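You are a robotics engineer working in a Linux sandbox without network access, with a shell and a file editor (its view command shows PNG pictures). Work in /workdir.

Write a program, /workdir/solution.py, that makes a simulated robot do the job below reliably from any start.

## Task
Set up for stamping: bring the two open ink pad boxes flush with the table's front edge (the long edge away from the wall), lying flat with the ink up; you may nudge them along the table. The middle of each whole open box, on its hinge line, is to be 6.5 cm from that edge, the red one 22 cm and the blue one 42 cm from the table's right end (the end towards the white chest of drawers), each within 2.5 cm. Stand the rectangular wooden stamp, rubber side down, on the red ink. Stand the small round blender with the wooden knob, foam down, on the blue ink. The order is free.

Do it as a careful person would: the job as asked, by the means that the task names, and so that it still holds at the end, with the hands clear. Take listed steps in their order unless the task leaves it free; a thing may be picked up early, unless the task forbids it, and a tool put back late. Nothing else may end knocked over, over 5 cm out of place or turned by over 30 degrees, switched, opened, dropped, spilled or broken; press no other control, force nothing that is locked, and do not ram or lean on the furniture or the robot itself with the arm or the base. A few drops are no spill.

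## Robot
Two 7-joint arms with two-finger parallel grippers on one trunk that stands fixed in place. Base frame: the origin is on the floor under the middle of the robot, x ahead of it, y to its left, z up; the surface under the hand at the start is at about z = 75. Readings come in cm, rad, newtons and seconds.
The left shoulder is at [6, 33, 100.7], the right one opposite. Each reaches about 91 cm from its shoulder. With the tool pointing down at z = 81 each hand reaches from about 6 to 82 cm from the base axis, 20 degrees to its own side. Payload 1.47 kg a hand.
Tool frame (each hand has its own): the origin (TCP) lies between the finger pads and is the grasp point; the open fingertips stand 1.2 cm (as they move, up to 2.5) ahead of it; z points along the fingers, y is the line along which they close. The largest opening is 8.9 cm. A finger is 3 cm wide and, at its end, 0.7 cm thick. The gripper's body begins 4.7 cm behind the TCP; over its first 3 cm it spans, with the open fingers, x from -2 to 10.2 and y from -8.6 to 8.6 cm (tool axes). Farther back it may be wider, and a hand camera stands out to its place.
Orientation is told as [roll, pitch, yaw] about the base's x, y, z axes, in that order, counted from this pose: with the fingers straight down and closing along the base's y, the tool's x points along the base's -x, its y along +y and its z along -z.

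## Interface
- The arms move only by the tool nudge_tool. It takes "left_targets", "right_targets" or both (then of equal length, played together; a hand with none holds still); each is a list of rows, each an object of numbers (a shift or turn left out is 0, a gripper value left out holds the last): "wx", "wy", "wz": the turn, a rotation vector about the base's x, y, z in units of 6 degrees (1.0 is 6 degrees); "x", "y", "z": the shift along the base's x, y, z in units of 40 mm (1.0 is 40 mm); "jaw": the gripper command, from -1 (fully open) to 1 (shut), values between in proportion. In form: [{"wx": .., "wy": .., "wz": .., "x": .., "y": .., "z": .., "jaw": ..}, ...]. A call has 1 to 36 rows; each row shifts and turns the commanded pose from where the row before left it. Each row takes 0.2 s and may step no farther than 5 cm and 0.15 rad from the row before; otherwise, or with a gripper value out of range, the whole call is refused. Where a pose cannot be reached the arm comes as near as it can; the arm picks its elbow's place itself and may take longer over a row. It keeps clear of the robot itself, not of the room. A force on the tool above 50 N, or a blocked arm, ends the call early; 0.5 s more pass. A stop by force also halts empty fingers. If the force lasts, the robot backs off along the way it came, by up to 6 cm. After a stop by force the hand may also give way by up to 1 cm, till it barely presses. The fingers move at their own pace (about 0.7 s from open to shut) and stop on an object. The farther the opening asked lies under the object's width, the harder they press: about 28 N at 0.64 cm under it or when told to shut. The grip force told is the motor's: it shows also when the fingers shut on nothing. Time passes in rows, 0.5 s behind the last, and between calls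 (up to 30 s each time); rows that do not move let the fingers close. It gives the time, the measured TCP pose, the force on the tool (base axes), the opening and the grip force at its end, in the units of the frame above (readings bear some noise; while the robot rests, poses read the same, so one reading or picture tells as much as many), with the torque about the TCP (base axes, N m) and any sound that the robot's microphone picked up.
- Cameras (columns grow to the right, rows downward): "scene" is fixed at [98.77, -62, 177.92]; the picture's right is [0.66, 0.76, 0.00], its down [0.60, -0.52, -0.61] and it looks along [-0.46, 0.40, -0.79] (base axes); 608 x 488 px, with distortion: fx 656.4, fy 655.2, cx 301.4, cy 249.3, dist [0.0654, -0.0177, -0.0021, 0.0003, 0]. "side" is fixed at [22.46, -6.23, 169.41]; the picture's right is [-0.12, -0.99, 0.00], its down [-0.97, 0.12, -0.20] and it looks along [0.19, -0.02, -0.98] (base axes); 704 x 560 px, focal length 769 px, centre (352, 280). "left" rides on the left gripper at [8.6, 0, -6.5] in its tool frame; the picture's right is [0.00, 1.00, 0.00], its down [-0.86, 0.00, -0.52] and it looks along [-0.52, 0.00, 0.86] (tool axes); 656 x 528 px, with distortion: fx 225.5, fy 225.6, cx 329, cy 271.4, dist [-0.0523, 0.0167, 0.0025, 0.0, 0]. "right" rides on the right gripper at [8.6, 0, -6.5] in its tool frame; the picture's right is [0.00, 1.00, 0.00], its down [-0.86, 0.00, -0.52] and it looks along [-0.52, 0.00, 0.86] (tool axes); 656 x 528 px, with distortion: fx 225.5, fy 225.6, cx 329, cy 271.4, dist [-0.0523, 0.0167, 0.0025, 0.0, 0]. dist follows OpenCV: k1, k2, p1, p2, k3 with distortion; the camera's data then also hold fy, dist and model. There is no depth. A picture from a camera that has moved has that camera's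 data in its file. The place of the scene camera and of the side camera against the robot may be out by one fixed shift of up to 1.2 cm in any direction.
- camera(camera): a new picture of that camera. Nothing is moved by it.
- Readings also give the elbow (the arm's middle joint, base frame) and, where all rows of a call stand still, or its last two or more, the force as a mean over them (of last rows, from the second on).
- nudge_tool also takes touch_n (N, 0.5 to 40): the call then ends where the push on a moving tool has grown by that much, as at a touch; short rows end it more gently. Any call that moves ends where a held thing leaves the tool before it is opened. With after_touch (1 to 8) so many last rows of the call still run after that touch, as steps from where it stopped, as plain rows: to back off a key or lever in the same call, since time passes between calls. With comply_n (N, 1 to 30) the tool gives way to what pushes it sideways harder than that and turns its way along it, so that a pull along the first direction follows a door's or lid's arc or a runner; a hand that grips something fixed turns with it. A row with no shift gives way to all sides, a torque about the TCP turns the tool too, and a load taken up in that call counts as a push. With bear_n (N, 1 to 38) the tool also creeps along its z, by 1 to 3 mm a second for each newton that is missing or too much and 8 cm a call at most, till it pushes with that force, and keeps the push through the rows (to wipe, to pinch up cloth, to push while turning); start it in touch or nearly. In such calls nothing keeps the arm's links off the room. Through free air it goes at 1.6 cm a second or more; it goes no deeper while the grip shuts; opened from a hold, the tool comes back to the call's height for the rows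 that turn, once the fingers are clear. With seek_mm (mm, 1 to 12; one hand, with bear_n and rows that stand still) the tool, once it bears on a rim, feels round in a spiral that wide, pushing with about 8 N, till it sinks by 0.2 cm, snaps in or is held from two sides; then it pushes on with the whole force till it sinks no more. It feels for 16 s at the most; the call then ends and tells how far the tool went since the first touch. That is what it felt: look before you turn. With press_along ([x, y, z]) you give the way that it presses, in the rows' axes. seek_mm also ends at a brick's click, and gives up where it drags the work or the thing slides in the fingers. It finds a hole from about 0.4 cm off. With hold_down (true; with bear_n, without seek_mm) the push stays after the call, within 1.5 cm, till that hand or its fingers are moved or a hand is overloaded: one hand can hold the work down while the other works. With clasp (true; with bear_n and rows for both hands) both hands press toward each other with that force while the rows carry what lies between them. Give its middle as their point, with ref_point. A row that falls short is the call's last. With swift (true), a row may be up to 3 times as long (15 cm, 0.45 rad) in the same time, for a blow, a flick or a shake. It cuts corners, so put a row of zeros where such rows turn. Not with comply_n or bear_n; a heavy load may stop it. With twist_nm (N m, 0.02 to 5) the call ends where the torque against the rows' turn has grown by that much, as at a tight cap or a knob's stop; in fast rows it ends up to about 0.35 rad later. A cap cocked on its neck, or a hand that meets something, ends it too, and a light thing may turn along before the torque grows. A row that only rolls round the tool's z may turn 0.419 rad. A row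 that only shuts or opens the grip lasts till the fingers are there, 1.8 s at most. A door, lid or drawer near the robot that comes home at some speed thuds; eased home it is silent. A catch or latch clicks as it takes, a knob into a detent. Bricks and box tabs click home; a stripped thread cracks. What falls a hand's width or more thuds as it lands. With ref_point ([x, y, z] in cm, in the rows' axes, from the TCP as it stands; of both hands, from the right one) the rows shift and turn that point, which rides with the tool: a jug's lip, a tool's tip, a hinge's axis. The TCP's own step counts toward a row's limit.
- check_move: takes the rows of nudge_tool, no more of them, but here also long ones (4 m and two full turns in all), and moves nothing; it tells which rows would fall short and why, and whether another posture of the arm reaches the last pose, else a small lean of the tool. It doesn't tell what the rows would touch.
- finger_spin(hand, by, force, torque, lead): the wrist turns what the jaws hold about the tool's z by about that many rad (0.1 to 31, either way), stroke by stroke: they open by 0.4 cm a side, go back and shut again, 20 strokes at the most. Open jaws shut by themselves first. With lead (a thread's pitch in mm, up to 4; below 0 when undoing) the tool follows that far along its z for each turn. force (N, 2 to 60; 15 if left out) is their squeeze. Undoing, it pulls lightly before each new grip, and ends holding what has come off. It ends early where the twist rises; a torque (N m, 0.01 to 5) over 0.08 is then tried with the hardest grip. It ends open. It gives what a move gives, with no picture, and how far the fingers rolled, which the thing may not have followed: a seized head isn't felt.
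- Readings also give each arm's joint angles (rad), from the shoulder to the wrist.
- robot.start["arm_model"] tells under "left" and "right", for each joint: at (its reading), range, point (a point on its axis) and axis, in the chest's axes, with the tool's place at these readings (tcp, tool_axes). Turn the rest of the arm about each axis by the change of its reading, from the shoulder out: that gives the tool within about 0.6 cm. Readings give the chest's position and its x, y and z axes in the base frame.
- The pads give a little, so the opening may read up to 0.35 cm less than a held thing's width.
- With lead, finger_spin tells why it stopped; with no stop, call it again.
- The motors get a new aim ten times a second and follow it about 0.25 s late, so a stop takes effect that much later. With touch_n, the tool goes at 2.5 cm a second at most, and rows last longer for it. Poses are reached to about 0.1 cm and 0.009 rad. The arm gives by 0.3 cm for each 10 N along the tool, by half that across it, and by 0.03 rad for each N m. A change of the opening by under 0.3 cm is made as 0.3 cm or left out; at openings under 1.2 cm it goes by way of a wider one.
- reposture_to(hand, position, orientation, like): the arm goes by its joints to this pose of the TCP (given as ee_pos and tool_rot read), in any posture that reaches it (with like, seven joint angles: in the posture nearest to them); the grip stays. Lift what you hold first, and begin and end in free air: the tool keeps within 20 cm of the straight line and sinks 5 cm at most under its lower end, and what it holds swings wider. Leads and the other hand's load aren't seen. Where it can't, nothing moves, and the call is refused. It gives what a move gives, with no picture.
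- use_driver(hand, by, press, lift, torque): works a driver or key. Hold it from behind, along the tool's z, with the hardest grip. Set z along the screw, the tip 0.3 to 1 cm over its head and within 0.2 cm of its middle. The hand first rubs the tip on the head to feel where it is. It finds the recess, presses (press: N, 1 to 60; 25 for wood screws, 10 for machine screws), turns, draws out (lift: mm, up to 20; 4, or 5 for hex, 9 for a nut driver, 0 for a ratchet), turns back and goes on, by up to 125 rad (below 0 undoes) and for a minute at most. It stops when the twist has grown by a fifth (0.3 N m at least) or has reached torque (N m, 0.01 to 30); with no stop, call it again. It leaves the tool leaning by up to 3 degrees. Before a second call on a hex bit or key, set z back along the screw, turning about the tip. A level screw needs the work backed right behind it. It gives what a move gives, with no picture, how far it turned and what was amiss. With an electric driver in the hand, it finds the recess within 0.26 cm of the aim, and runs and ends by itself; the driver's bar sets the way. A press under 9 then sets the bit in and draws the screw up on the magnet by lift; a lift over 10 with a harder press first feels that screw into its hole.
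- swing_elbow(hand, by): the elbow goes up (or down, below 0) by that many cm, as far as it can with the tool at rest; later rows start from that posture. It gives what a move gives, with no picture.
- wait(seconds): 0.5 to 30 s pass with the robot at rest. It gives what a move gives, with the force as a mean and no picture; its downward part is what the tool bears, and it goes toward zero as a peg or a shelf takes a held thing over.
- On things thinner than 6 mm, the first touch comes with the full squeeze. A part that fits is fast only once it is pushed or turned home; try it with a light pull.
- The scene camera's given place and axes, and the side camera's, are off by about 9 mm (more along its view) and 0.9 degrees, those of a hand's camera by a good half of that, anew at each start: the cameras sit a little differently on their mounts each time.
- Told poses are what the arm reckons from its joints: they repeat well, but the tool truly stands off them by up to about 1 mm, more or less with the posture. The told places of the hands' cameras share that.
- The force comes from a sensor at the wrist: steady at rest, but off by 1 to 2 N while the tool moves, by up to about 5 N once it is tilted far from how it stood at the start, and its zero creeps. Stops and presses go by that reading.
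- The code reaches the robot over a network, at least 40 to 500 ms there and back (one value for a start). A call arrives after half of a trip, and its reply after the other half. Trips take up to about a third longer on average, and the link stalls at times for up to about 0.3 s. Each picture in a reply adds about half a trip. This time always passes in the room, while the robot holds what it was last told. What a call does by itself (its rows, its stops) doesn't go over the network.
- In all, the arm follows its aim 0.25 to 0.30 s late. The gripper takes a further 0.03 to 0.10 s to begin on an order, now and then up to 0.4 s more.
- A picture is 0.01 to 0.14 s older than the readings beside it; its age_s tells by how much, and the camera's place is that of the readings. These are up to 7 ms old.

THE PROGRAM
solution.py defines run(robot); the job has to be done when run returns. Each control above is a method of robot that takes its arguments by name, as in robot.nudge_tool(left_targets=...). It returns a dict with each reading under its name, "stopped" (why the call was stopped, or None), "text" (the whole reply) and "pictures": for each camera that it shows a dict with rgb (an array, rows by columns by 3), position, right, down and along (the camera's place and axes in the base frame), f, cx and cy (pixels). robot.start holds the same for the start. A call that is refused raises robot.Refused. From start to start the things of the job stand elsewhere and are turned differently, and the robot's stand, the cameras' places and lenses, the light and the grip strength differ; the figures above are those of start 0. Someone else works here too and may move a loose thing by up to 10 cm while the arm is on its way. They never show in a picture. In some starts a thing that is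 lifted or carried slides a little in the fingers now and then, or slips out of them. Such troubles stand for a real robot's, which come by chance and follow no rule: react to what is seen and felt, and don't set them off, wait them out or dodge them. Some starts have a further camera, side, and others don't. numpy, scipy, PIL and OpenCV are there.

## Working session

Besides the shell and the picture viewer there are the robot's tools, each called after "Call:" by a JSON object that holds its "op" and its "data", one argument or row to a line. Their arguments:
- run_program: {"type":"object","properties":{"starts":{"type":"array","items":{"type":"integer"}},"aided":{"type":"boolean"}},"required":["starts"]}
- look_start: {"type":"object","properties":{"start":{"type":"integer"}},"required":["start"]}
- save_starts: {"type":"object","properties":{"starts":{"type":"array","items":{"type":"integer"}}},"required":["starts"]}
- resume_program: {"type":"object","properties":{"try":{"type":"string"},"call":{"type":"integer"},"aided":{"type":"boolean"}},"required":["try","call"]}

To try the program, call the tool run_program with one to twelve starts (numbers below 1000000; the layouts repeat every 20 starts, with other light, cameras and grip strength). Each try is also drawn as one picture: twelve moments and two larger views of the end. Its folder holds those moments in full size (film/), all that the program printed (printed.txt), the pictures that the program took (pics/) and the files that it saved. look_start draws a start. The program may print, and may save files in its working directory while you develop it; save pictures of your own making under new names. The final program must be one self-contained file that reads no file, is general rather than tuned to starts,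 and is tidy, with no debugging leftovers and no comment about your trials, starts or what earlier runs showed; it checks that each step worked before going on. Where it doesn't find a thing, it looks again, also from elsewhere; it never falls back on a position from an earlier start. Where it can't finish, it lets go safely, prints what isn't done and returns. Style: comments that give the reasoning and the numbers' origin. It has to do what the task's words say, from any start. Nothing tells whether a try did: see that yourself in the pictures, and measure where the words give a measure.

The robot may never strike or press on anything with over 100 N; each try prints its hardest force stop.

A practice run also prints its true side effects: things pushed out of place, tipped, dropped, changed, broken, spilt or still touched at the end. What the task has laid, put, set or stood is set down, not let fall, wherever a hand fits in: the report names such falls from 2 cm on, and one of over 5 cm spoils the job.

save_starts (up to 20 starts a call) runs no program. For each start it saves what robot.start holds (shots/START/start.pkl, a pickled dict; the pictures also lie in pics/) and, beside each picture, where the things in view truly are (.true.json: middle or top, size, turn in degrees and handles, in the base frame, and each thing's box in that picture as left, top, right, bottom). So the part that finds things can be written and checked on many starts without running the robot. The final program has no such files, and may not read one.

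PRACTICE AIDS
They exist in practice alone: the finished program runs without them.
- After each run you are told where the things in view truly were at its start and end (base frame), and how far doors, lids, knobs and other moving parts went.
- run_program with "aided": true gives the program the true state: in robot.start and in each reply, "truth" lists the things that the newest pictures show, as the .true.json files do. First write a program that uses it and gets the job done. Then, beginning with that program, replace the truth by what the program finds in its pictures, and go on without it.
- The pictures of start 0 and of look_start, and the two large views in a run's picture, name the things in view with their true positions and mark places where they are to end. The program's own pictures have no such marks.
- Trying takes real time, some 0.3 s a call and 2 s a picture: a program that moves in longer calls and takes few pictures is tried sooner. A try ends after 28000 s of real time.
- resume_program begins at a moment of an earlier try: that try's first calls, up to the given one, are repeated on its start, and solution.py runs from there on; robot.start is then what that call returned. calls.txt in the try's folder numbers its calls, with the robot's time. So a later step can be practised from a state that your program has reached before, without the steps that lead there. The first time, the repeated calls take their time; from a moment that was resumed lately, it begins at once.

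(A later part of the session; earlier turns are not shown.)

Call:
{"op": "run_program", "data": {
  "starts": [200,201,202,203,204,205,206,207,208,209,210,211]
}}

```text
start 200: the program ran to its end; ended at 256 s after 156 calls; force stops 0; side effects: none; picture: runs/019_start200/film.png
truly, at the start (base frame, cm): ink pad middle [57.4, -1.6, 75.8], turned -90.0 degrees; right end of the table top [50.0, -10.0, 75.0], turned -90.0 degrees; ink pad middle [55.0, -19.3, 75.8], turned -90.0 degrees; wooden block stamp middle [58.2, -37.9, 76.2], turned 84.0 degrees; ink red top [51.4, -19.3, 76.4], turned -90.0 degrees; foam ink blender middle [38.7, 12.0, 78.0], turned 127.0 degrees; ink blue top [53.8, -1.6, 76.4], turned -90.0 degrees; bone folder middle [74.0, 2.5, 75.3], turned -6.0 degrees; kraft gift tag middle [71.0, -5.5, 75.0], turned -90.0 degrees; cream gift tag middle [71.0, -14.5, 75.0], turned -90.0 degrees
truly, at the end (base frame, cm): ink pad middle [44.2, -0.9, 75.8], turned -91.0 degrees; right end of the table top [50.0, -10.0, 75.0], turned -90.0 degrees; ink pad middle [44.1, -20.9, 75.8], turned -90.0 degrees; wooden block stamp middle [40.4, -20.8, 77.6], turned 89.0 degrees; ink red top [40.5, -20.9, 76.4], turned -90.0 degrees; foam ink blender middle [40.6, -0.9, 79.4], turned 127.0 degrees; ink blue top [40.6, -0.9, 76.4], turned -91.0 degrees; tea-stained ribbon middle [64.9, 45.0, 75.1], its own corners [[64.5, 82.4, 75.2], [64.5, 7.8, 75.0], [65.8, 7.8, 75.2], [65.8, 82.3, 75.3]], 100% lying open; punched card dot middle [67.5, -32.5, 75.0], turned -90.0 degrees; punched card dot middle [70.4, -30.8, 75.0], turned 30.0 degrees
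Done.

start 201: the program ran to its end; ended at 300 s after 181 calls; force stops 0; side effects: none; picture: runs/019_start201/film.png
truly, at the start (base frame, cm): ink pad middle [57.1, -1.2, 75.8], turned -90.0 degrees; right end of the table top [50.0, -10.0, 75.0], turned -90.0 degrees; ink pad middle [55.0, -16.8, 75.8], turned -90.0 degrees; wooden block stamp middle [52.3, -36.5, 76.2], turned 34.0 degrees; ink red top [51.4, -16.8, 76.4], turned -90.0 degrees; foam ink blender middle [45.6, 16.0, 78.0], turned 66.0 degrees; ink blue top [53.5, -1.2, 76.4], turned -90.0 degrees; bone folder middle [74.0, 2.5, 75.3], turned -6.0 degrees; kraft gift tag middle [71.0, -5.5, 75.0], turned -90.0 degrees; white gift tag middle [71.0, -23.5, 75.0], turned -90.0 degrees; cream gift tag middle [71.0, -14.5, 75.0], turned -90.0 degrees
truly, at the end (base frame, cm): ink pad middle [44.1, -1.2, 75.8], turned -91.0 degrees; right end of the table top [50.0, -10.0, 75.0], turned -90.0 degrees; ink pad middle [43.9, -21.2, 75.8], turned -91.0 degrees; wooden block stamp middle [40.3, -20.9, 77.6], turned 89.0 degrees; ink red top [40.3, -21.2, 76.4], turned -91.0 degrees; foam ink blender middle [40.2, -1.3, 79.4], turned 65.0 degrees; ink blue top [40.5, -1.2, 76.4], turned -91.0 degrees; tea-stained ribbon middle [64.9, 45.0, 75.1], its own corners [[64.5, 82.4, 75.2], [64.5, 7.8, 75.0], [65.8, 7.8, 75.2], [65.8, 82.3, 75.3]], 100% lying open; punched card dot middle [65.0, -34.0, 75.0], turned 110.0 degrees; punched card dot middle [67.5, -32.5, 75.0], turned -90.0 degrees; punched card dot middle [69.8, -35.0, 75.0], turned -50.0 degrees; punched card dot middle [70.4, -30.8, 75.0], turned 30.0 degrees; white gift tag middle [71.0, -23.5, 75.0], turned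 -90.0 degrees
Trying again: the blue box is not where it was.
Trying again: the stamp has slid in the fingers.
Done.

start 202: the program ran to its end; ended at 248 s after 152 calls; force stops 0; side effects: none; picture: runs/019_start202/film.png
truly, at the start (base frame, cm): ink pad middle [59.3, 0.0, 75.8], turned -90.0 degrees; right end of the table top [55.0, -10.0, 75.0], turned -90.0 degrees; ink pad middle [60.0, -15.0, 75.8], turned -90.0 degrees; wooden block stamp middle [63.1, -25.1, 76.2], turned 80.0 degrees; ink red top [56.4, -15.0, 76.4], turned -90.0 degrees; foam ink blender middle [45.4, 20.1, 78.0], turned -43.0 degrees; ink blue top [55.7, 0.0, 76.4], turned -90.0 degrees; bone folder middle [79.0, 2.5, 75.3], turned -6.0 degrees; kraft gift tag middle [76.0, -5.5, 75.0], turned -90.0 degrees
truly, at the end (base frame, cm): ink pad middle [48.9, -1.1, 75.8], turned -90.0 degrees; right end of the table top [55.0, -10.0, 75.0], turned -90.0 degrees; ink pad middle [49.0, -21.0, 75.8], turned -89.0 degrees; wooden block stamp middle [45.4, -20.8, 77.6], turned 91.0 degrees; ink red top [45.4, -21.0, 76.4], turned -89.0 degrees; foam ink blender middle [45.3, -1.1, 79.4], turned -43.0 degrees; ink blue top [45.3, -1.1, 76.4], turned -90.0 degrees; tea-stained ribbon middle [69.9, 45.0, 75.1], its own corners [[69.5, 82.4, 75.2], [69.5, 7.8, 75.0], [70.8, 7.8, 75.2], [70.8, 82.3, 75.3]], 100% lying open; punched card dot middle [70.0, -34.0, 75.0], turned 110.0 degrees; punched card dot middle [71.2, -36.2, 75.0], turned -10.0 degrees; punched card dot middle [72.5, -32.5, 75.0], turned -90.0 degrees
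Done.

start 203: the program ran to its end; ended at 296 s after 146 calls; force stops 0; side effects: none; picture: runs/019_start203/film.png
truly, at the start (base frame, cm): ink pad middle [58.7, 5.8, 75.8], turned -90.0 degrees; right end of the table top [55.0, -5.0, 75.0], turned -90.0 degrees; ink pad middle [60.8, -13.3, 75.8], turned -90.0 degrees; wooden block stamp middle [55.5, -35.6, 76.2], turned -106.0 degrees; ink red top [57.2, -13.3, 76.4], turned -90.0 degrees; foam ink blender middle [53.5, 18.4, 78.0], turned 4.0 degrees; ink blue top [55.1, 5.8, 76.4], turned -90.0 degrees; bone folder middle [79.0, 7.5, 75.3], turned -6.0 degrees; kraft gift tag middle [76.0, -0.5, 75.0], turned -90.0 degrees; punched card dot middle [71.2, -31.2, 75.0], turned -10.0 degrees; punched card dot middle [72.5, -27.5, 75.0], turned -90.0 degrees
truly, at the end (base frame, cm): ink pad middle [49.2, 4.0, 75.8], turned -90.0 degrees; right end of the table top [55.0, -5.0, 75.0], turned -90.0 degrees; ink pad middle [49.2, -16.1, 75.8], turned -90.0 degrees; wooden block stamp middle [45.6, -16.2, 77.6], turned -91.0 degrees; ink red top [45.6, -16.1, 76.4], turned -90.0 degrees; foam ink blender middle [45.7, 4.0, 79.4], turned 3.0 degrees; ink blue top [45.6, 4.0, 76.4], turned -90.0 degrees; tea-stained ribbon middle [69.9, 50.0, 75.1], its own corners [[69.5, 87.4, 75.2], [69.5, 12.8, 75.0], [70.8, 12.8, 75.2], [70.8, 87.3, 75.3]], 100% lying open; punched card dot middle [70.0, -29.0, 75.0], turned 110.0 degrees; punched card dot middle [71.2, -31.2, 75.0], turned -10.0 degrees; punched card dot middle [73.8, -33.4, 75.0], turned 70.0 degrees; punched card dot middle [72.5, -27.5, 75.0], turned -90.0 degrees
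Done.

start 204: the program ran to its end; ended at 394 s after 227 calls; force stops 0; side effects: none; picture: runs/019_start204/film.png
truly, at the start (base frame, cm): ink pad middle [67.8, -0.9, 75.8], turned -90.0 degrees; right end of the table top [60.0, -10.0, 75.0], turned -90.0 degrees; ink pad middle [65.4, -19.9, 75.8], turned -90.0 degrees; wooden block stamp middle [60.7, -31.9, 76.2], turned 17.0 degrees; ink red top [61.8, -19.9, 76.4], turned -90.0 degrees; foam ink blender middle [55.3, 13.8, 78.0], turned 177.0 degrees; ink blue top [64.2, -0.9, 76.4], turned -90.0 degrees
truly, at the end (base frame, cm): ink pad middle [53.9, -1.5, 75.8], turned -90.0 degrees; right end of the table top [60.0, -10.0, 75.0], turned -90.0 degrees; ink pad middle [53.9, -21.1, 75.8], turned -90.0 degrees; wooden block stamp middle [50.2, -20.9, 77.6], turned 90.0 degrees; ink red top [50.3, -21.1, 76.4], turned -90.0 degrees; foam ink blender middle [50.2, -1.6, 79.4], turned -97.0 degrees; ink blue top [50.3, -1.5, 76.4], turned -90.0 degrees; tea-stained ribbon middle [74.9, 45.0, 75.1], its own corners [[74.5, 82.4, 75.2], [74.5, 7.8, 75.0], [75.8, 7.8, 75.2], [75.8, 82.3, 75.3]], 100% lying open; punched card dot middle [75.0, -34.0, 75.0], turned 110.0 degrees
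Trying again: the left hand  5 (left hand): the held thing left the tool.
Done.

start 205: the program ran to its end; ended at 291 s after 149 calls; force stops 0; side effects: none; picture: runs/019_start205/film.png
truly, at the start (base frame, cm): ink pad middle [59.7, 7.9, 75.8], turned -90.0 degrees; right end of the table top [55.0, -5.0, 75.0], turned -90.0 degrees; ink pad middle [60.2, -12.5, 75.8], turned -90.0 degrees; wooden block stamp middle [55.0, -27.3, 76.2], turned 89.0 degrees; ink red top [56.6, -12.5, 76.4], turned -90.0 degrees; foam ink blender middle [54.5, 17.3, 78.0], turned -159.0 degrees; ink blue top [56.1, 7.9, 76.4], turned -90.0 degrees; kraft gift tag middle [76.0, -0.5, 75.0], turned -90.0 degrees; bone folder middle [79.0, 7.5, 75.3], turned -6.0 degrees
truly, at the end (base frame, cm): ink pad middle [48.9, 3.2, 75.8], turned -90.0 degrees; right end of the table top [55.0, -5.0, 75.0], turned -90.0 degrees; ink pad middle [48.9, -15.8, 75.8], turned -90.0 degrees; wooden block stamp middle [45.3, -15.3, 77.6], turned 90.0 degrees; ink red top [45.3, -15.8, 76.4], turned -90.0 degrees; foam ink blender middle [45.4, 3.4, 79.4], turned -160.0 degrees; ink blue top [45.3, 3.2, 76.4], turned -90.0 degrees; tea-stained ribbon middle [69.9, 50.0, 75.1], its own corners [[69.5, 87.4, 75.2], [69.5, 12.8, 75.0], [70.8, 12.8, 75.2], [70.8, 87.3, 75.3]], 100% lying open; punched card dot middle [70.0, -29.0, 75.0], turned 110.0 degrees; punched card dot middle [71.2, -31.2, 75.0], turned -10.0 degrees; punched card dot middle [73.8, -33.4, 75.0], turned 70.0 degrees; punched card dot middle [72.5, -27.5, 75.0], turned -90.0 degrees
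Trying again: the red box has moved.
Done.

start 206: the program ran to its end; ended at 225 s after 147 calls; force stops 0; side effects: none; picture: runs/019_start206/film.png
truly, at the start (base frame, cm): ink pad middle [61.1, -2.3, 75.8], turned -90.0 degrees; right end of the table top [55.0, -10.0, 75.0], turned -90.0 degrees; ink pad middle [60.6, -20.2, 75.8], turned -90.0 degrees; wooden block stamp middle [60.9, -33.6, 76.2], turned -16.0 degrees; ink red top [57.0, -20.2, 76.4], turned -90.0 degrees; foam ink blender middle [56.3, 13.5, 78.0], turned 13.0 degrees; ink blue top [57.5, -2.3, 76.4], turned -90.0 degrees; punched card dot middle [72.5, -32.5, 75.0], turned -90.0 degrees; punched card dot middle [73.8, -38.4, 75.0], turned 70.0 degrees; punched card dot middle [74.8, -35.0, 75.0], turned -50.0 degrees; punched card dot middle [75.4, -30.8, 75.0], turned 30.0 degrees; bone folder middle [79.0, 2.5, 75.3], turned -6.0 degrees; kraft gift tag middle [76.0, -5.5, 75.0], turned -90.0 degrees; white gift tag middle [76.0, -23.5, 75.0], turned -90.0 degrees
truly, at the end (base frame, cm): ink pad middle [49.1, -1.1, 75.8], turned -90.0 degrees; right end of the table top [55.0, -10.0, 75.0], turned -90.0 degrees; ink pad middle [49.1, -20.9, 75.8], turned -90.0 degrees; wooden block stamp middle [45.6, -21.3, 77.6], turned -91.0 degrees; ink red top [45.5, -20.9, 76.4], turned -90.0 degrees; foam ink blender middle [45.6, -0.9, 79.4], turned 13.0 degrees; ink blue top [45.5, -1.1, 76.4], turned -90.0 degrees; tea-stained ribbon middle [69.9, 45.0, 75.1], its own corners [[69.5, 82.4, 75.2], [69.5, 7.8, 75.0], [70.8, 7.8, 75.2], [70.8, 82.3, 75.3]], 100% lying open; punched card dot middle [70.0, -34.0, 75.0], turned 110.0 degrees; punched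 card dot middle [71.2, -36.2, 75.0], turned -10.0 degrees; punched card dot middle [72.5, -32.5, 75.0], turned -90.0 degrees; punched card dot middle [73.8, -38.4, 75.0], turned 70.0 degrees; punched card dot middle [74.8, -35.0, 75.0], turned -50.0 degrees
Done.

start 207: the program ran to its end; ended at 321 s after 162 calls; force stops 0; side effects: none; picture: runs/019_start207/film.png
truly, at the start (base frame, cm): ink pad middle [53.3, 2.5, 75.8], turned -90.0 degrees; right end of the table top [50.0, -5.0, 75.0], turned -90.0 degrees; ink pad middle [53.4, -13.3, 75.8], turned -90.0 degrees; wooden block stamp middle [55.1, -25.2, 76.2], turned 24.0 degrees; ink red top [49.8, -13.3, 76.4], turned -90.0 degrees; foam ink blender middle [61.5, 19.0, 78.0], turned -2.0 degrees; ink blue top [49.7, 2.5, 76.4], turned -90.0 degrees; punched card dot middle [65.0, -29.0, 75.0], turned 110.0 degrees; punched card dot middle [67.5, -27.5, 75.0], turned -90.0 degrees; punched card dot middle [66.2, -31.2, 75.0], turned -10.0 degrees; punched card dot middle [68.8, -33.4, 75.0], turned 70.0 degrees; white gift tag middle [71.0, -18.5, 75.0], turned -90.0 degrees; cream gift tag middle [71.0, -9.5, 75.0], turned -90.0 degrees; kraft gift tag middle [71.0, -0.5, 75.0], turned -90.0 degrees; bone folder middle [74.0, 7.5, 75.3], turned -6.0 degrees
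truly, at the end (base frame, cm): ink pad middle [44.3, 3.9, 75.8], turned -90.0 degrees; right end of the table top [50.0, -5.0, 75.0], turned -90.0 degrees; ink pad middle [44.1, -15.9, 75.8], turned -90.0 degrees; wooden block stamp middle [40.7, -15.7, 77.6], turned 90.0 degrees; ink red top [40.5, -15.9, 76.4], turned -90.0 degrees; foam ink blender middle [40.8, 4.0, 79.4], turned -2.0 degrees; ink blue top [40.7, 3.9, 76.4], turned -90.0 degrees; tea-stained ribbon middle [64.9, 50.0, 75.1], its own corners [[64.5, 87.4, 75.2], [64.5, 12.8, 75.0], [65.8, 12.8, 75.2], [65.8, 87.3, 75.3]], 100% lying open; punched card dot middle [65.0, -29.0, 75.0], turned 110.0 degrees; punched card dot middle [66.2, -31.2, 75.0], turned -10.0 degrees; punched card dot middle [68.8, -33.4, 75.0], turned 70.0 degrees; punched card dot middle [67.5, -27.5, 75.0], turned -90.0 degrees; punched card dot middle [69.8, -30.0, 75.0], turned -50.0 degrees; punched card dot middle [70.4, -25.8, 75.0], turned 30.0 degrees
Done.

start 208: the program ran to its end; ended at 229 s after 147 calls; force stops 0; side effects: none; picture: runs/019_start208/film.png
truly, at the start (base frame, cm): ink pad middle [59.7, -0.5, 75.8], turned -90.0 degrees; right end of the table top [55.0, -10.0, 75.0], turned -90.0 degrees; ink pad middle [62.3, -18.9, 75.8], turned -90.0 degrees; wooden block stamp middle [63.1, -32.3, 76.2], turned -157.0 degrees; ink red top [58.7, -18.9, 76.4], turned -90.0 degrees; foam ink blender middle [47.2, 13.5, 78.0], turned -41.0 degrees; ink blue top [56.1, -0.5, 76.4], turned -90.0 degrees
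truly, at the end (base frame, cm): ink pad middle [49.1, -1.1, 75.8], turned -90.0 degrees; right end of the table top [55.0, -10.0, 75.0], turned -90.0 degrees; ink pad middle [49.1, -21.2, 75.8], turned -90.0 degrees; wooden block stamp middle [45.5, -21.0, 77.6], turned -91.0 degrees; ink red top [45.5, -21.2, 76.4], turned -90.0 degrees; foam ink blender middle [45.5, -1.3, 79.4], turned -41.0 degrees; ink blue top [45.5, -1.1, 76.4], turned -90.0 degrees; tea-stained ribbon middle [69.9, 45.0, 75.1], its own corners [[69.5, 82.4, 75.2], [69.5, 7.8, 75.0], [70.8, 7.8, 75.2], [70.8, 82.3, 75.3]], 100% lying open; punched card dot middle [70.0, -34.0, 75.0], turned 110.0 degrees; punched card dot middle [72.5, -32.5, 75.0], turned -90.0 degrees; punched card dot middle [74.8, -35.0, 75.0], turned -50.0 degrees
Done.

start 209: the program ran to its end; ended at 345 s after 201 calls; force stops 0; side effects: none; picture: runs/019_start209/film.png
truly, at the start (base frame, cm): ink pad middle [60.2, 12.2, 75.8], turned -90.0 degrees; right end of the table top [55.0, -5.0, 75.0], turned -90.0 degrees; ink pad middle [56.5, -14.2, 75.8], turned -90.0 degrees; wooden block stamp middle [60.3, -26.1, 76.2], turned -46.0 degrees; ink red top [52.9, -14.2, 76.4], turned -90.0 degrees; foam ink blender middle [46.6, 21.2, 78.0], turned 167.0 degrees; ink blue top [56.6, 12.2, 76.4], turned -90.0 degrees; white gift tag middle [76.0, -18.5, 75.0], turned -90.0 degrees; cream gift tag middle [76.0, -9.5, 75.0], turned -90.0 degrees
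truly, at the end (base frame, cm): ink pad middle [49.1, 4.1, 75.8], turned -90.0 degrees; right end of the table top [55.0, -5.0, 75.0], turned -90.0 degrees; ink pad middle [49.2, -15.9, 75.8], turned -90.0 degrees; wooden block stamp middle [45.5, -15.8, 77.6], turned -90.0 degrees; ink red top [45.6, -15.9, 76.4], turned -90.0 degrees; foam ink blender middle [45.5, 4.1, 79.4], turned 168.0 degrees; ink blue top [45.5, 4.1, 76.4], turned -90.0 degrees; tea-stained ribbon middle [69.9, 50.0, 75.1], its own corners [[69.5, 87.4, 75.2], [69.5, 12.8, 75.0], [70.8, 12.8, 75.2], [70.8, 87.3, 75.3]], 100% lying open; punched card dot middle [70.0, -29.0, 75.0], turned 110.0 degrees; punched card dot middle [71.2, -31.2, 75.0], turned -10.0 degrees; punched card dot middle [73.8, -33.4, 75.0], turned 70.0 degrees; punched card dot middle [72.5, -27.5, 75.0], turned -90.0 degrees
Trying again: the stamp has slid in the fingers.
Trying again: the stamp has slid in the fingers.
Done.

start 210: the program ran to its end; ended at 278 s after 190 calls; force stops 0; side effects: none; picture: runs/019_start210/film.png
truly, at the start (base frame, cm): ink pad middle [63.4, 14.6, 75.8], turned -90.0 degrees; right end of the table top [60.0, -5.0, 75.0], turned -90.0 degrees; ink pad middle [64.7, -14.0, 75.8], turned -90.0 degrees; wooden block stamp middle [66.8, -29.3, 76.2], turned -166.0 degrees; ink red top [61.1, -14.0, 76.4], turned -90.0 degrees; foam ink blender middle [49.3, 24.8, 78.0], turned -32.0 degrees; ink blue top [59.8, 14.6, 76.4], turned -90.0 degrees
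truly, at the end (base frame, cm): ink pad middle [54.1, 3.8, 75.8], turned -90.0 degrees; right end of the table top [60.0, -5.0, 75.0], turned -90.0 degrees; ink pad middle [54.1, -16.2, 75.8], turned -90.0 degrees; wooden block stamp middle [50.6, -15.8, 77.6], turned -90.0 degrees; ink red top [50.5, -16.2, 76.4], turned -90.0 degrees; foam ink blender middle [50.4, 3.6, 79.4], turned -29.0 degrees; ink blue top [50.5, 3.8, 76.4], turned -90.0 degrees; tea-stained ribbon middle [74.9, 50.0, 75.1], its own corners [[74.5, 87.4, 75.2], [74.5, 12.8, 75.0], [75.8, 12.8, 75.2], [75.8, 87.3, 75.3]], 100% lying open
Trying again: the red box has moved.
Trying again: the right hand  3 (right hand): the held thing left the tool.
Done.

start 211: the program ran to its end; ended at 230 s after 145 calls; force stops 0; side effects: none; picture: runs/019_start211/film.png
truly, at the start (base frame, cm): ink pad middle [54.1, -2.0, 75.8], turned -90.0 degrees; right end of the table top [50.0, -10.0, 75.0], turned -90.0 degrees; ink pad middle [54.4, -24.5, 75.8], turned -90.0 degrees; wooden block stamp middle [49.2, -39.7, 76.2], turned 93.0 degrees; ink red top [50.8, -24.5, 76.4], turned -90.0 degrees; foam ink blender middle [46.0, 14.5, 78.0], turned 56.0 degrees; ink blue top [50.5, -2.0, 76.4], turned -90.0 degrees; punched card dot middle [65.0, -34.0, 75.0], turned 110.0 degrees; punched card dot middle [67.5, -32.5, 75.0], turned -90.0 degrees; punched card dot middle [68.8, -38.4, 75.0], turned 70.0 degrees; punched card dot middle [69.8, -35.0, 75.0], turned -50.0 degrees; punched card dot middle [70.4, -30.8, 75.0], turned 30.0 degrees; white gift tag middle [71.0, -23.5, 75.0], turned -90.0 degrees
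truly, at the end (base frame, cm): ink pad middle [43.8, -1.4, 75.8], turned -90.0 degrees; right end of the table top [50.0, -10.0, 75.0], turned -90.0 degrees; ink pad middle [44.0, -20.8, 75.8], turned -90.0 degrees; wooden block stamp middle [40.3, -20.4, 77.6], turned 90.0 degrees; ink red top [40.4, -20.8, 76.4], turned -90.0 degrees; foam ink blender middle [40.0, -1.5, 79.4], turned 56.0 degrees; ink blue top [40.2, -1.4, 76.4], turned -90.0 degrees; tea-stained ribbon middle [64.9, 45.0, 75.1], its own corners [[64.5, 82.4, 75.2], [64.5, 7.8, 75.0], [65.8, 7.8, 75.2], [65.8, 82.3, 75.3]], 100% lying open; punched card dot middle [65.0, -34.0, 75.0], turned 110.0 degrees; punched card dot middle [68.8, -38.4, 75.0], turned 70.0 degrees; punched card dot middle [67.5, -32.5, 75.0], turned -90.0 degrees; punched card dot middle [69.8, -35.0, 75.0], turned -50.0 degrees; punched card dot middle [70.4, -30.8, 75.0], turned 30.0 degrees; white gift tag middle [71.0, -23.5, 75.0], turned -90.0 degrees
Done.
```

```bash
cd /workdir; for s in 201 204 209 210; do echo "== $s"; grep -v '^  view\|posture\|   ->' runs/019_start$s/dbg.txt | cut -c1-150 | awk '/stand_on_ink/{p=1} p'; done
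```

```text
== 201
STEP ('stand_on_ink', 'stamp')
  grip 2.40 -> 3.2 [ 52.13 -36.43  77.96] -2.55
  SLID 29 stamp [ 47.02 -33.19  80.37] [-0.   0.  -1.7] 0.01
>> Trying again: the stamp has slid in the fingers.
  stop right [ 46.99 -33.19  79.34] 3.2 stopped in row 15 (right hand): the force on the tool changed by as much as
STEP ('search', 'stamp')
  examine stamp [ 47.44 -32.39] True (array([ 46.93, -33.14,  76.17]), 0)
STEP ('stand_on_ink', 'stamp')
  grip 2.40 -> 3.2 [ 46.93 -33.22  77.96] -2.23
  carried 49 [ 40.14 -21.11  78.12] -1.58
  stop right [ 40.25 -20.97  79.37] 3.2 stopped in row 23 (right hand): the force on the tool changed by as much as
STEP ('stand_on_ink', 'blender')
  grip 1.55 -> 2.32 [45.71 16.04 79.82] 1.57
  carried 67 [40.48 -1.12 78.08] 1.57
  stop left [40.45 -1.27 81.46] 2.32 stopped in row 20 (left hand): the force on the tool changed by as much as 
STEP None
STEP None
>> Done.
== 204
STEP ('stand_on_ink', 'stamp')
  grip 2.40 -> 3.21 [ 60.47 -31.96  77.99] -2.84
  carried 35 [ 50.14 -21.13  78.09] -1.58
  stop right [ 50.2  -21.04  79.39] 3.21 stopped in row 23 (right hand): the force on the tool changed by as much as
STEP ('stand_on_ink', 'blender')
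  grip 1.55 -> 2.31 [55.45 13.91 79.79] 1.57
  stop left [55.22 13.45 80.74] 1.59 stopped in row 5 (left hand): the held thing left the tool; the commanded p
>> Trying again: the left hand stopped in row 5 (left hand): the held thing left the tool.
STEP ('search', 'blender')
  examine blender [55.25  6.46] True (array([55.31,  7.48, 76.55]), 98)
STEP ('put_aside', 'blender')
  grip 1.55 -> 2.37 [55.26  5.56 78.42] 1.43
  carried 57 [59.93 12.68 77.88] 3.14
  stop left [59.1  12.95 80.59] 2.37 stopped in row 18 (left hand): the force on the tool changed by as much as 
STEP ('search', 'blender')
  examine blender [60.11 12.51] True (array([60.28, 12.57, 78.05]), 0)
STEP ('slide_box', 'blue')
  grip 6.60 -> 7.23 [49.18 -1.33 77.72] 1.57
STEP ('stand_on_ink', 'blender')
  grip 1.55 -> 2.31 [60.28 12.66 79.89] 1.57
  carried 84 [50.25 -1.41 78.17] 1.56
  stop left [50.34 -1.43 81.29] 2.31 stopped in row 24 (left hand): the force on the tool changed by as much as 
STEP None
STEP None
>> Done.
== 209
STEP ('stand_on_ink', 'stamp')
  grip 2.40 -> 3.19 [ 60.29 -26.05  77.91] -0.79
  SLID 26 stamp [ 55.07 -26.19  80.98] [-0.   0.  -1.4] 0.0
>> Trying again: the stamp has slid in the fingers.
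  stop right [ 55.09 -26.18  79.84] 3.19 stopped in row 18 (right hand): the force on the tool changed by as much as
  stop right [ 55.1  -26.18  79.84] 3.19 stopped in row 4 (right hand): the force on the tool changed by as much as 
STEP ('search', 'stamp')
  examine stamp [ 55.65 -26.67] True (array([ 55.14, -26.3 ,  76.17]), 0)
STEP ('stand_on_ink', 'stamp')
  grip 2.40 -> 3.19 [ 55.29 -26.32  77.94] -1.01
  SLID 38 stamp [ 52.43 -26.35  80.99] [ 0.   0.  -1.5] 0.01
>> Trying again: the stamp has slid in the fingers.
  stop right [ 52.51 -26.36  79.37] 3.19 stopped in row 22 (right hand): the force on the tool changed by as much as
STEP ('search', 'stamp')
  examine stamp [ 52.34 -25.87] True (array([ 52.46, -26.28,  76.17]), 0)
STEP ('stand_on_ink', 'stamp')
  grip 2.40 -> 3.19 [ 52.47 -26.38  77.92] -1.15
  carried 58 [ 45.56 -15.83  78.09] -1.57
  stop right [ 45.49 -15.9   79.34] 3.19 stopped in row 24 (right hand): the force on the tool changed by as much as
STEP ('stand_on_ink', 'blender')
  grip 1.55 -> 2.32 [46.51 21.14 79.74] 1.57
  carried 75 [45.45  4.07 78.1 ] 1.58
  stop left [45.38  4.08 81.15] 2.32 stopped in row 24 (left hand): the force on the tool changed by as much as 
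STEP None
STEP None
>> Done.
== 210
STEP ('stand_on_ink', 'stamp')
  grip 2.40 -> 3.19 [ 66.86 -29.46  77.95] -2.89
  SLID 39 stamp [ 52.25 -20.3   81.11] [ 0.01 -0.01 -1.5 ] 0.01
  stop right [ 52.19 -20.27  82.25] 2.4 stopped in row 3 (right hand): the held thing left the tool; the commanded 
>> Trying again: the right hand stopped in row 3 (right hand): the held thing left the tool.
STEP ('search', 'stamp')
  examine stamp [ 52.43 -19.5 ] True (array([ 52.39, -20.59,  77.58]), 0)
STEP ('stand_on_ink', 'stamp')
  grip 2.40 -> 3.19 [ 52.43 -20.61  79.37] -1.63
  carried 51 [ 50.62 -16.25  78.14] -1.57
  stop right [ 50.56 -16.09  79.18] 3.19 stopped in row 26 (right hand): the force on the tool changed by as much as
STEP ('stand_on_ink', 'blender')
  grip 1.55 -> 2.31 [49.3  24.91 79.73] 1.57
  carried 71 [50.39  3.79 78.06] 1.58
  stop left [50.4   3.72 81.05] 2.31 stopped in row 26 (left hand): the force on the tool changed by as much as 
STEP None
STEP None
>> Done.
```

View /workdir/runs/019_start204/film.png

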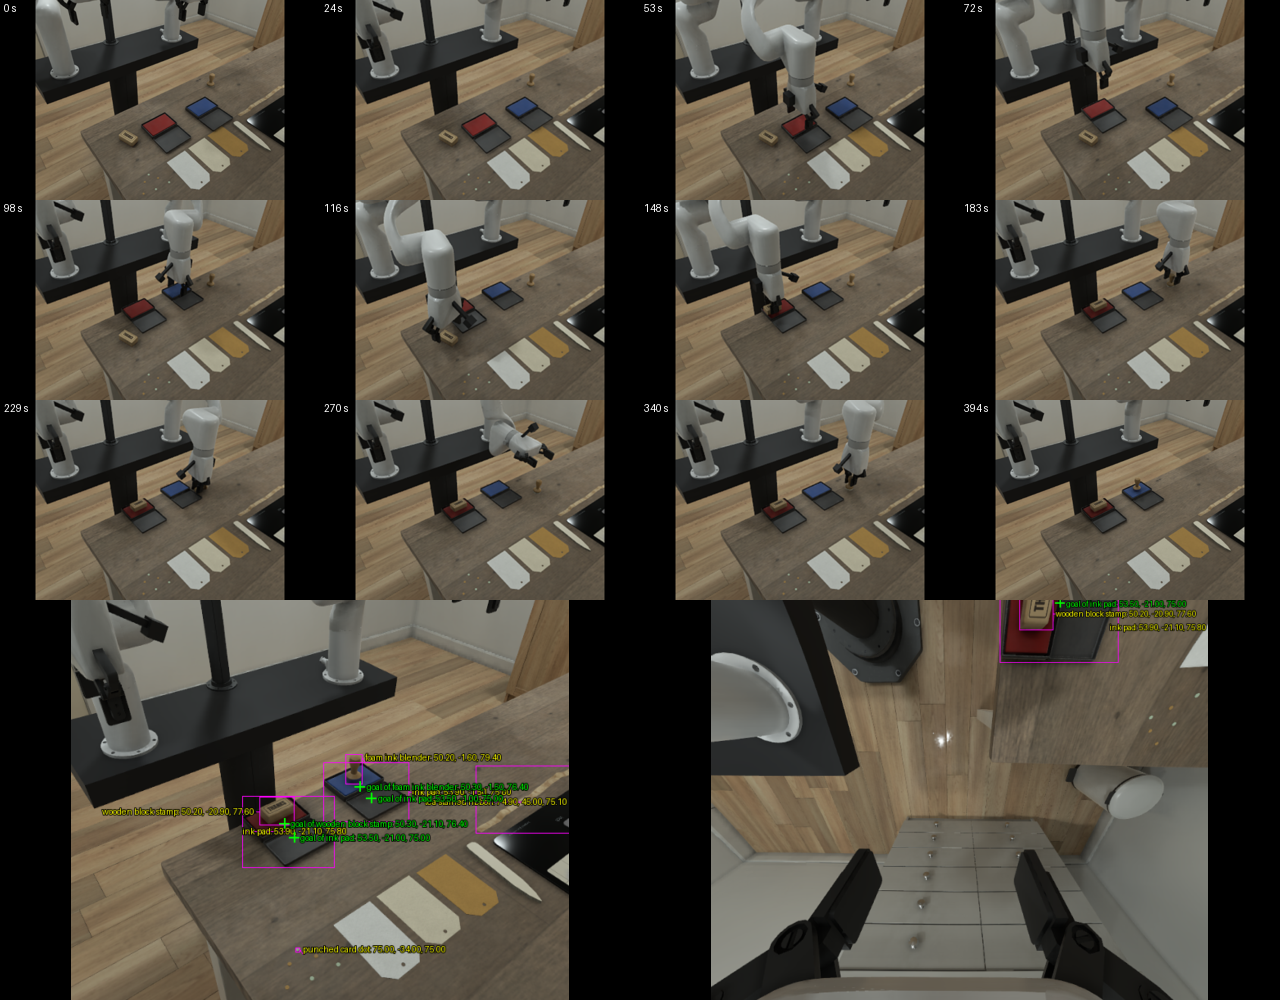

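```bash
cd /workdir; cat dev/mont.py | head -30; grep -n 'blender' runs/019_start204/dbg.txt | sed -n 8,24p | cut -c1-170; ls runs/019_start204/pics | sed -n 70,90p | tr '\n' ' '; sed -n 108,124p runs/019_start204/calls.txt | cut -c1-200
```

```text
import sys,cv2,numpy as np
out=sys.argv[1]; sc=float(sys.argv[2]); ims=[cv2.imread(f) for f in sys.argv[3:]]
ims=[cv2.resize(i,(int(656*sc),int(528*sc)),interpolation=cv2.INTER_AREA) for i in ims]
n=min(len(ims),3 if sc<.8 else 2)
while len(ims)%n: ims.append(ims[0]*0)
cv2.imwrite(out,np.vstack([np.hstack(ims[i:i+n]) for i in range(0,len(ims),n)]))
23:  view 14 z91 blender[55.33 13.93 75.  ]/0 blue[64.21 -0.85 76.4 ]/-0 
28:  view 18 z90 blender[55.41 13.83 75.  ]/0 blue[50.22 -1.47 76.4 ]/-1 
37:STEP ('stand_on_ink', 'blender')
38:  view 37 z91 blender[55.38 13.87 75.  ]/0 
39:  view 38 z85 blender[55.36 13.9  75.  ]/0 
40:  view 39 z80 blender[55.36 13.9  75.  ]/0 
44:STEP ('search', 'blender')
45:  view 40 z94 blue[50.22 -1.56 76.4 ]/-1 stamp[ 50.2  -21.12  76.4 ]/89 doubt blender
46:  examine blender [55.25  6.46] True (array([55.31,  7.48, 76.55]), 98)
47:STEP ('put_aside', 'blender')
48:  view 44 z91 blender[55.72 10.47 76.96]/30/lean98 blue[50.19 -1.46 76.4 ]/-1 
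49:  view 45 z82 blender[55.72 10.62 76.96]/30/lean98 blue[50.15 -1.45 76.4 ]/-1 
50:  view 46 z78 blender[55.72 10.7  76.96]/30/lean98 blue[50.18 -1.44 76.4 ]/-1 
56:  view 58 z102 doubt blender
57:STEP ('search', 'blender')
58:  view 59 z94 blue[48.94 -1.35 76.4 ]/0 red[ 50.22 -21.13  76.4 ]/-0 stamp[ 50.15 -21.07  76.4 ]/89 doubt blender
59:  examine blender [60.11 12.51] True (array([60.28, 12.57, 78.05]), 0)
100_right.png 103_right.json 103_right.png 105_right.json 105_right.png 107_right.json 107_right.png 109_right.json 109_right.png 116_right.json 116_right.png 120_left.json 120_left.png 122_left.json 122_left.png 126_left.json 126_left.png 135_left.json 135_left.png 137_left.json 137_left.png 108 194.3 s nudge_tool
109 197.9 s nudge_tool
110 198.2 s camera
111 202.2 s nudge_tool
112 202.5 s camera
113 206.2 s nudge_tool
114 206.4 s camera
115 210.1 s nudge_tool
116 210.4 s camera
117 217.5 s nudge_tool
118 217.8 s camera
119 220.5 s nudge_tool
120 220.7 s camera
121 222.8 s nudge_tool
122 226.8 s nudge_tool
123 227.1 s camera
124 229.2 s nudge_tool
```

```bash
cd /workdir; ls runs/019_start204/pics/*_left.png | sed 's/.*\///' | tr '\n' ' '; python3 dev/mont.py v/m.png 0.62 runs/019_start204/pics/{122,126,135}_left.png
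```

```text
000_left.png 016_left.png 019_left.png 021_left.png 024_left.png 049_left.png 051_left.png 055_left.png 060_left.png 066_left.png 120_left.png 122_left.png 126_left.png 135_left.png 137_left.png 140_left.png 142_left.png 145_left.png 147_left.png 150_left.png 155_left.png 157_left.png 159_left.png 161_left.png 164_left.png 166_left.png 168_left.png 170_left.png 172_left.png 174_left.png 177_left.png 187_left.png 189_left.png 191_left.png 194_left.png 196_left.png 198_left.png 200_left.png 204_left.png 207_left.png 212_left.png 215_left.png 217_left.png 220_left.png 223_left.png 225_left.png 228_left.png 230_left.png 232_left.png 234_left.png 236_left.png 238_left.png 240_left.png 242_left.png 244_left.png 247_left.png 249_left.png 251_left.png 257_left.png 260_left.png 
```

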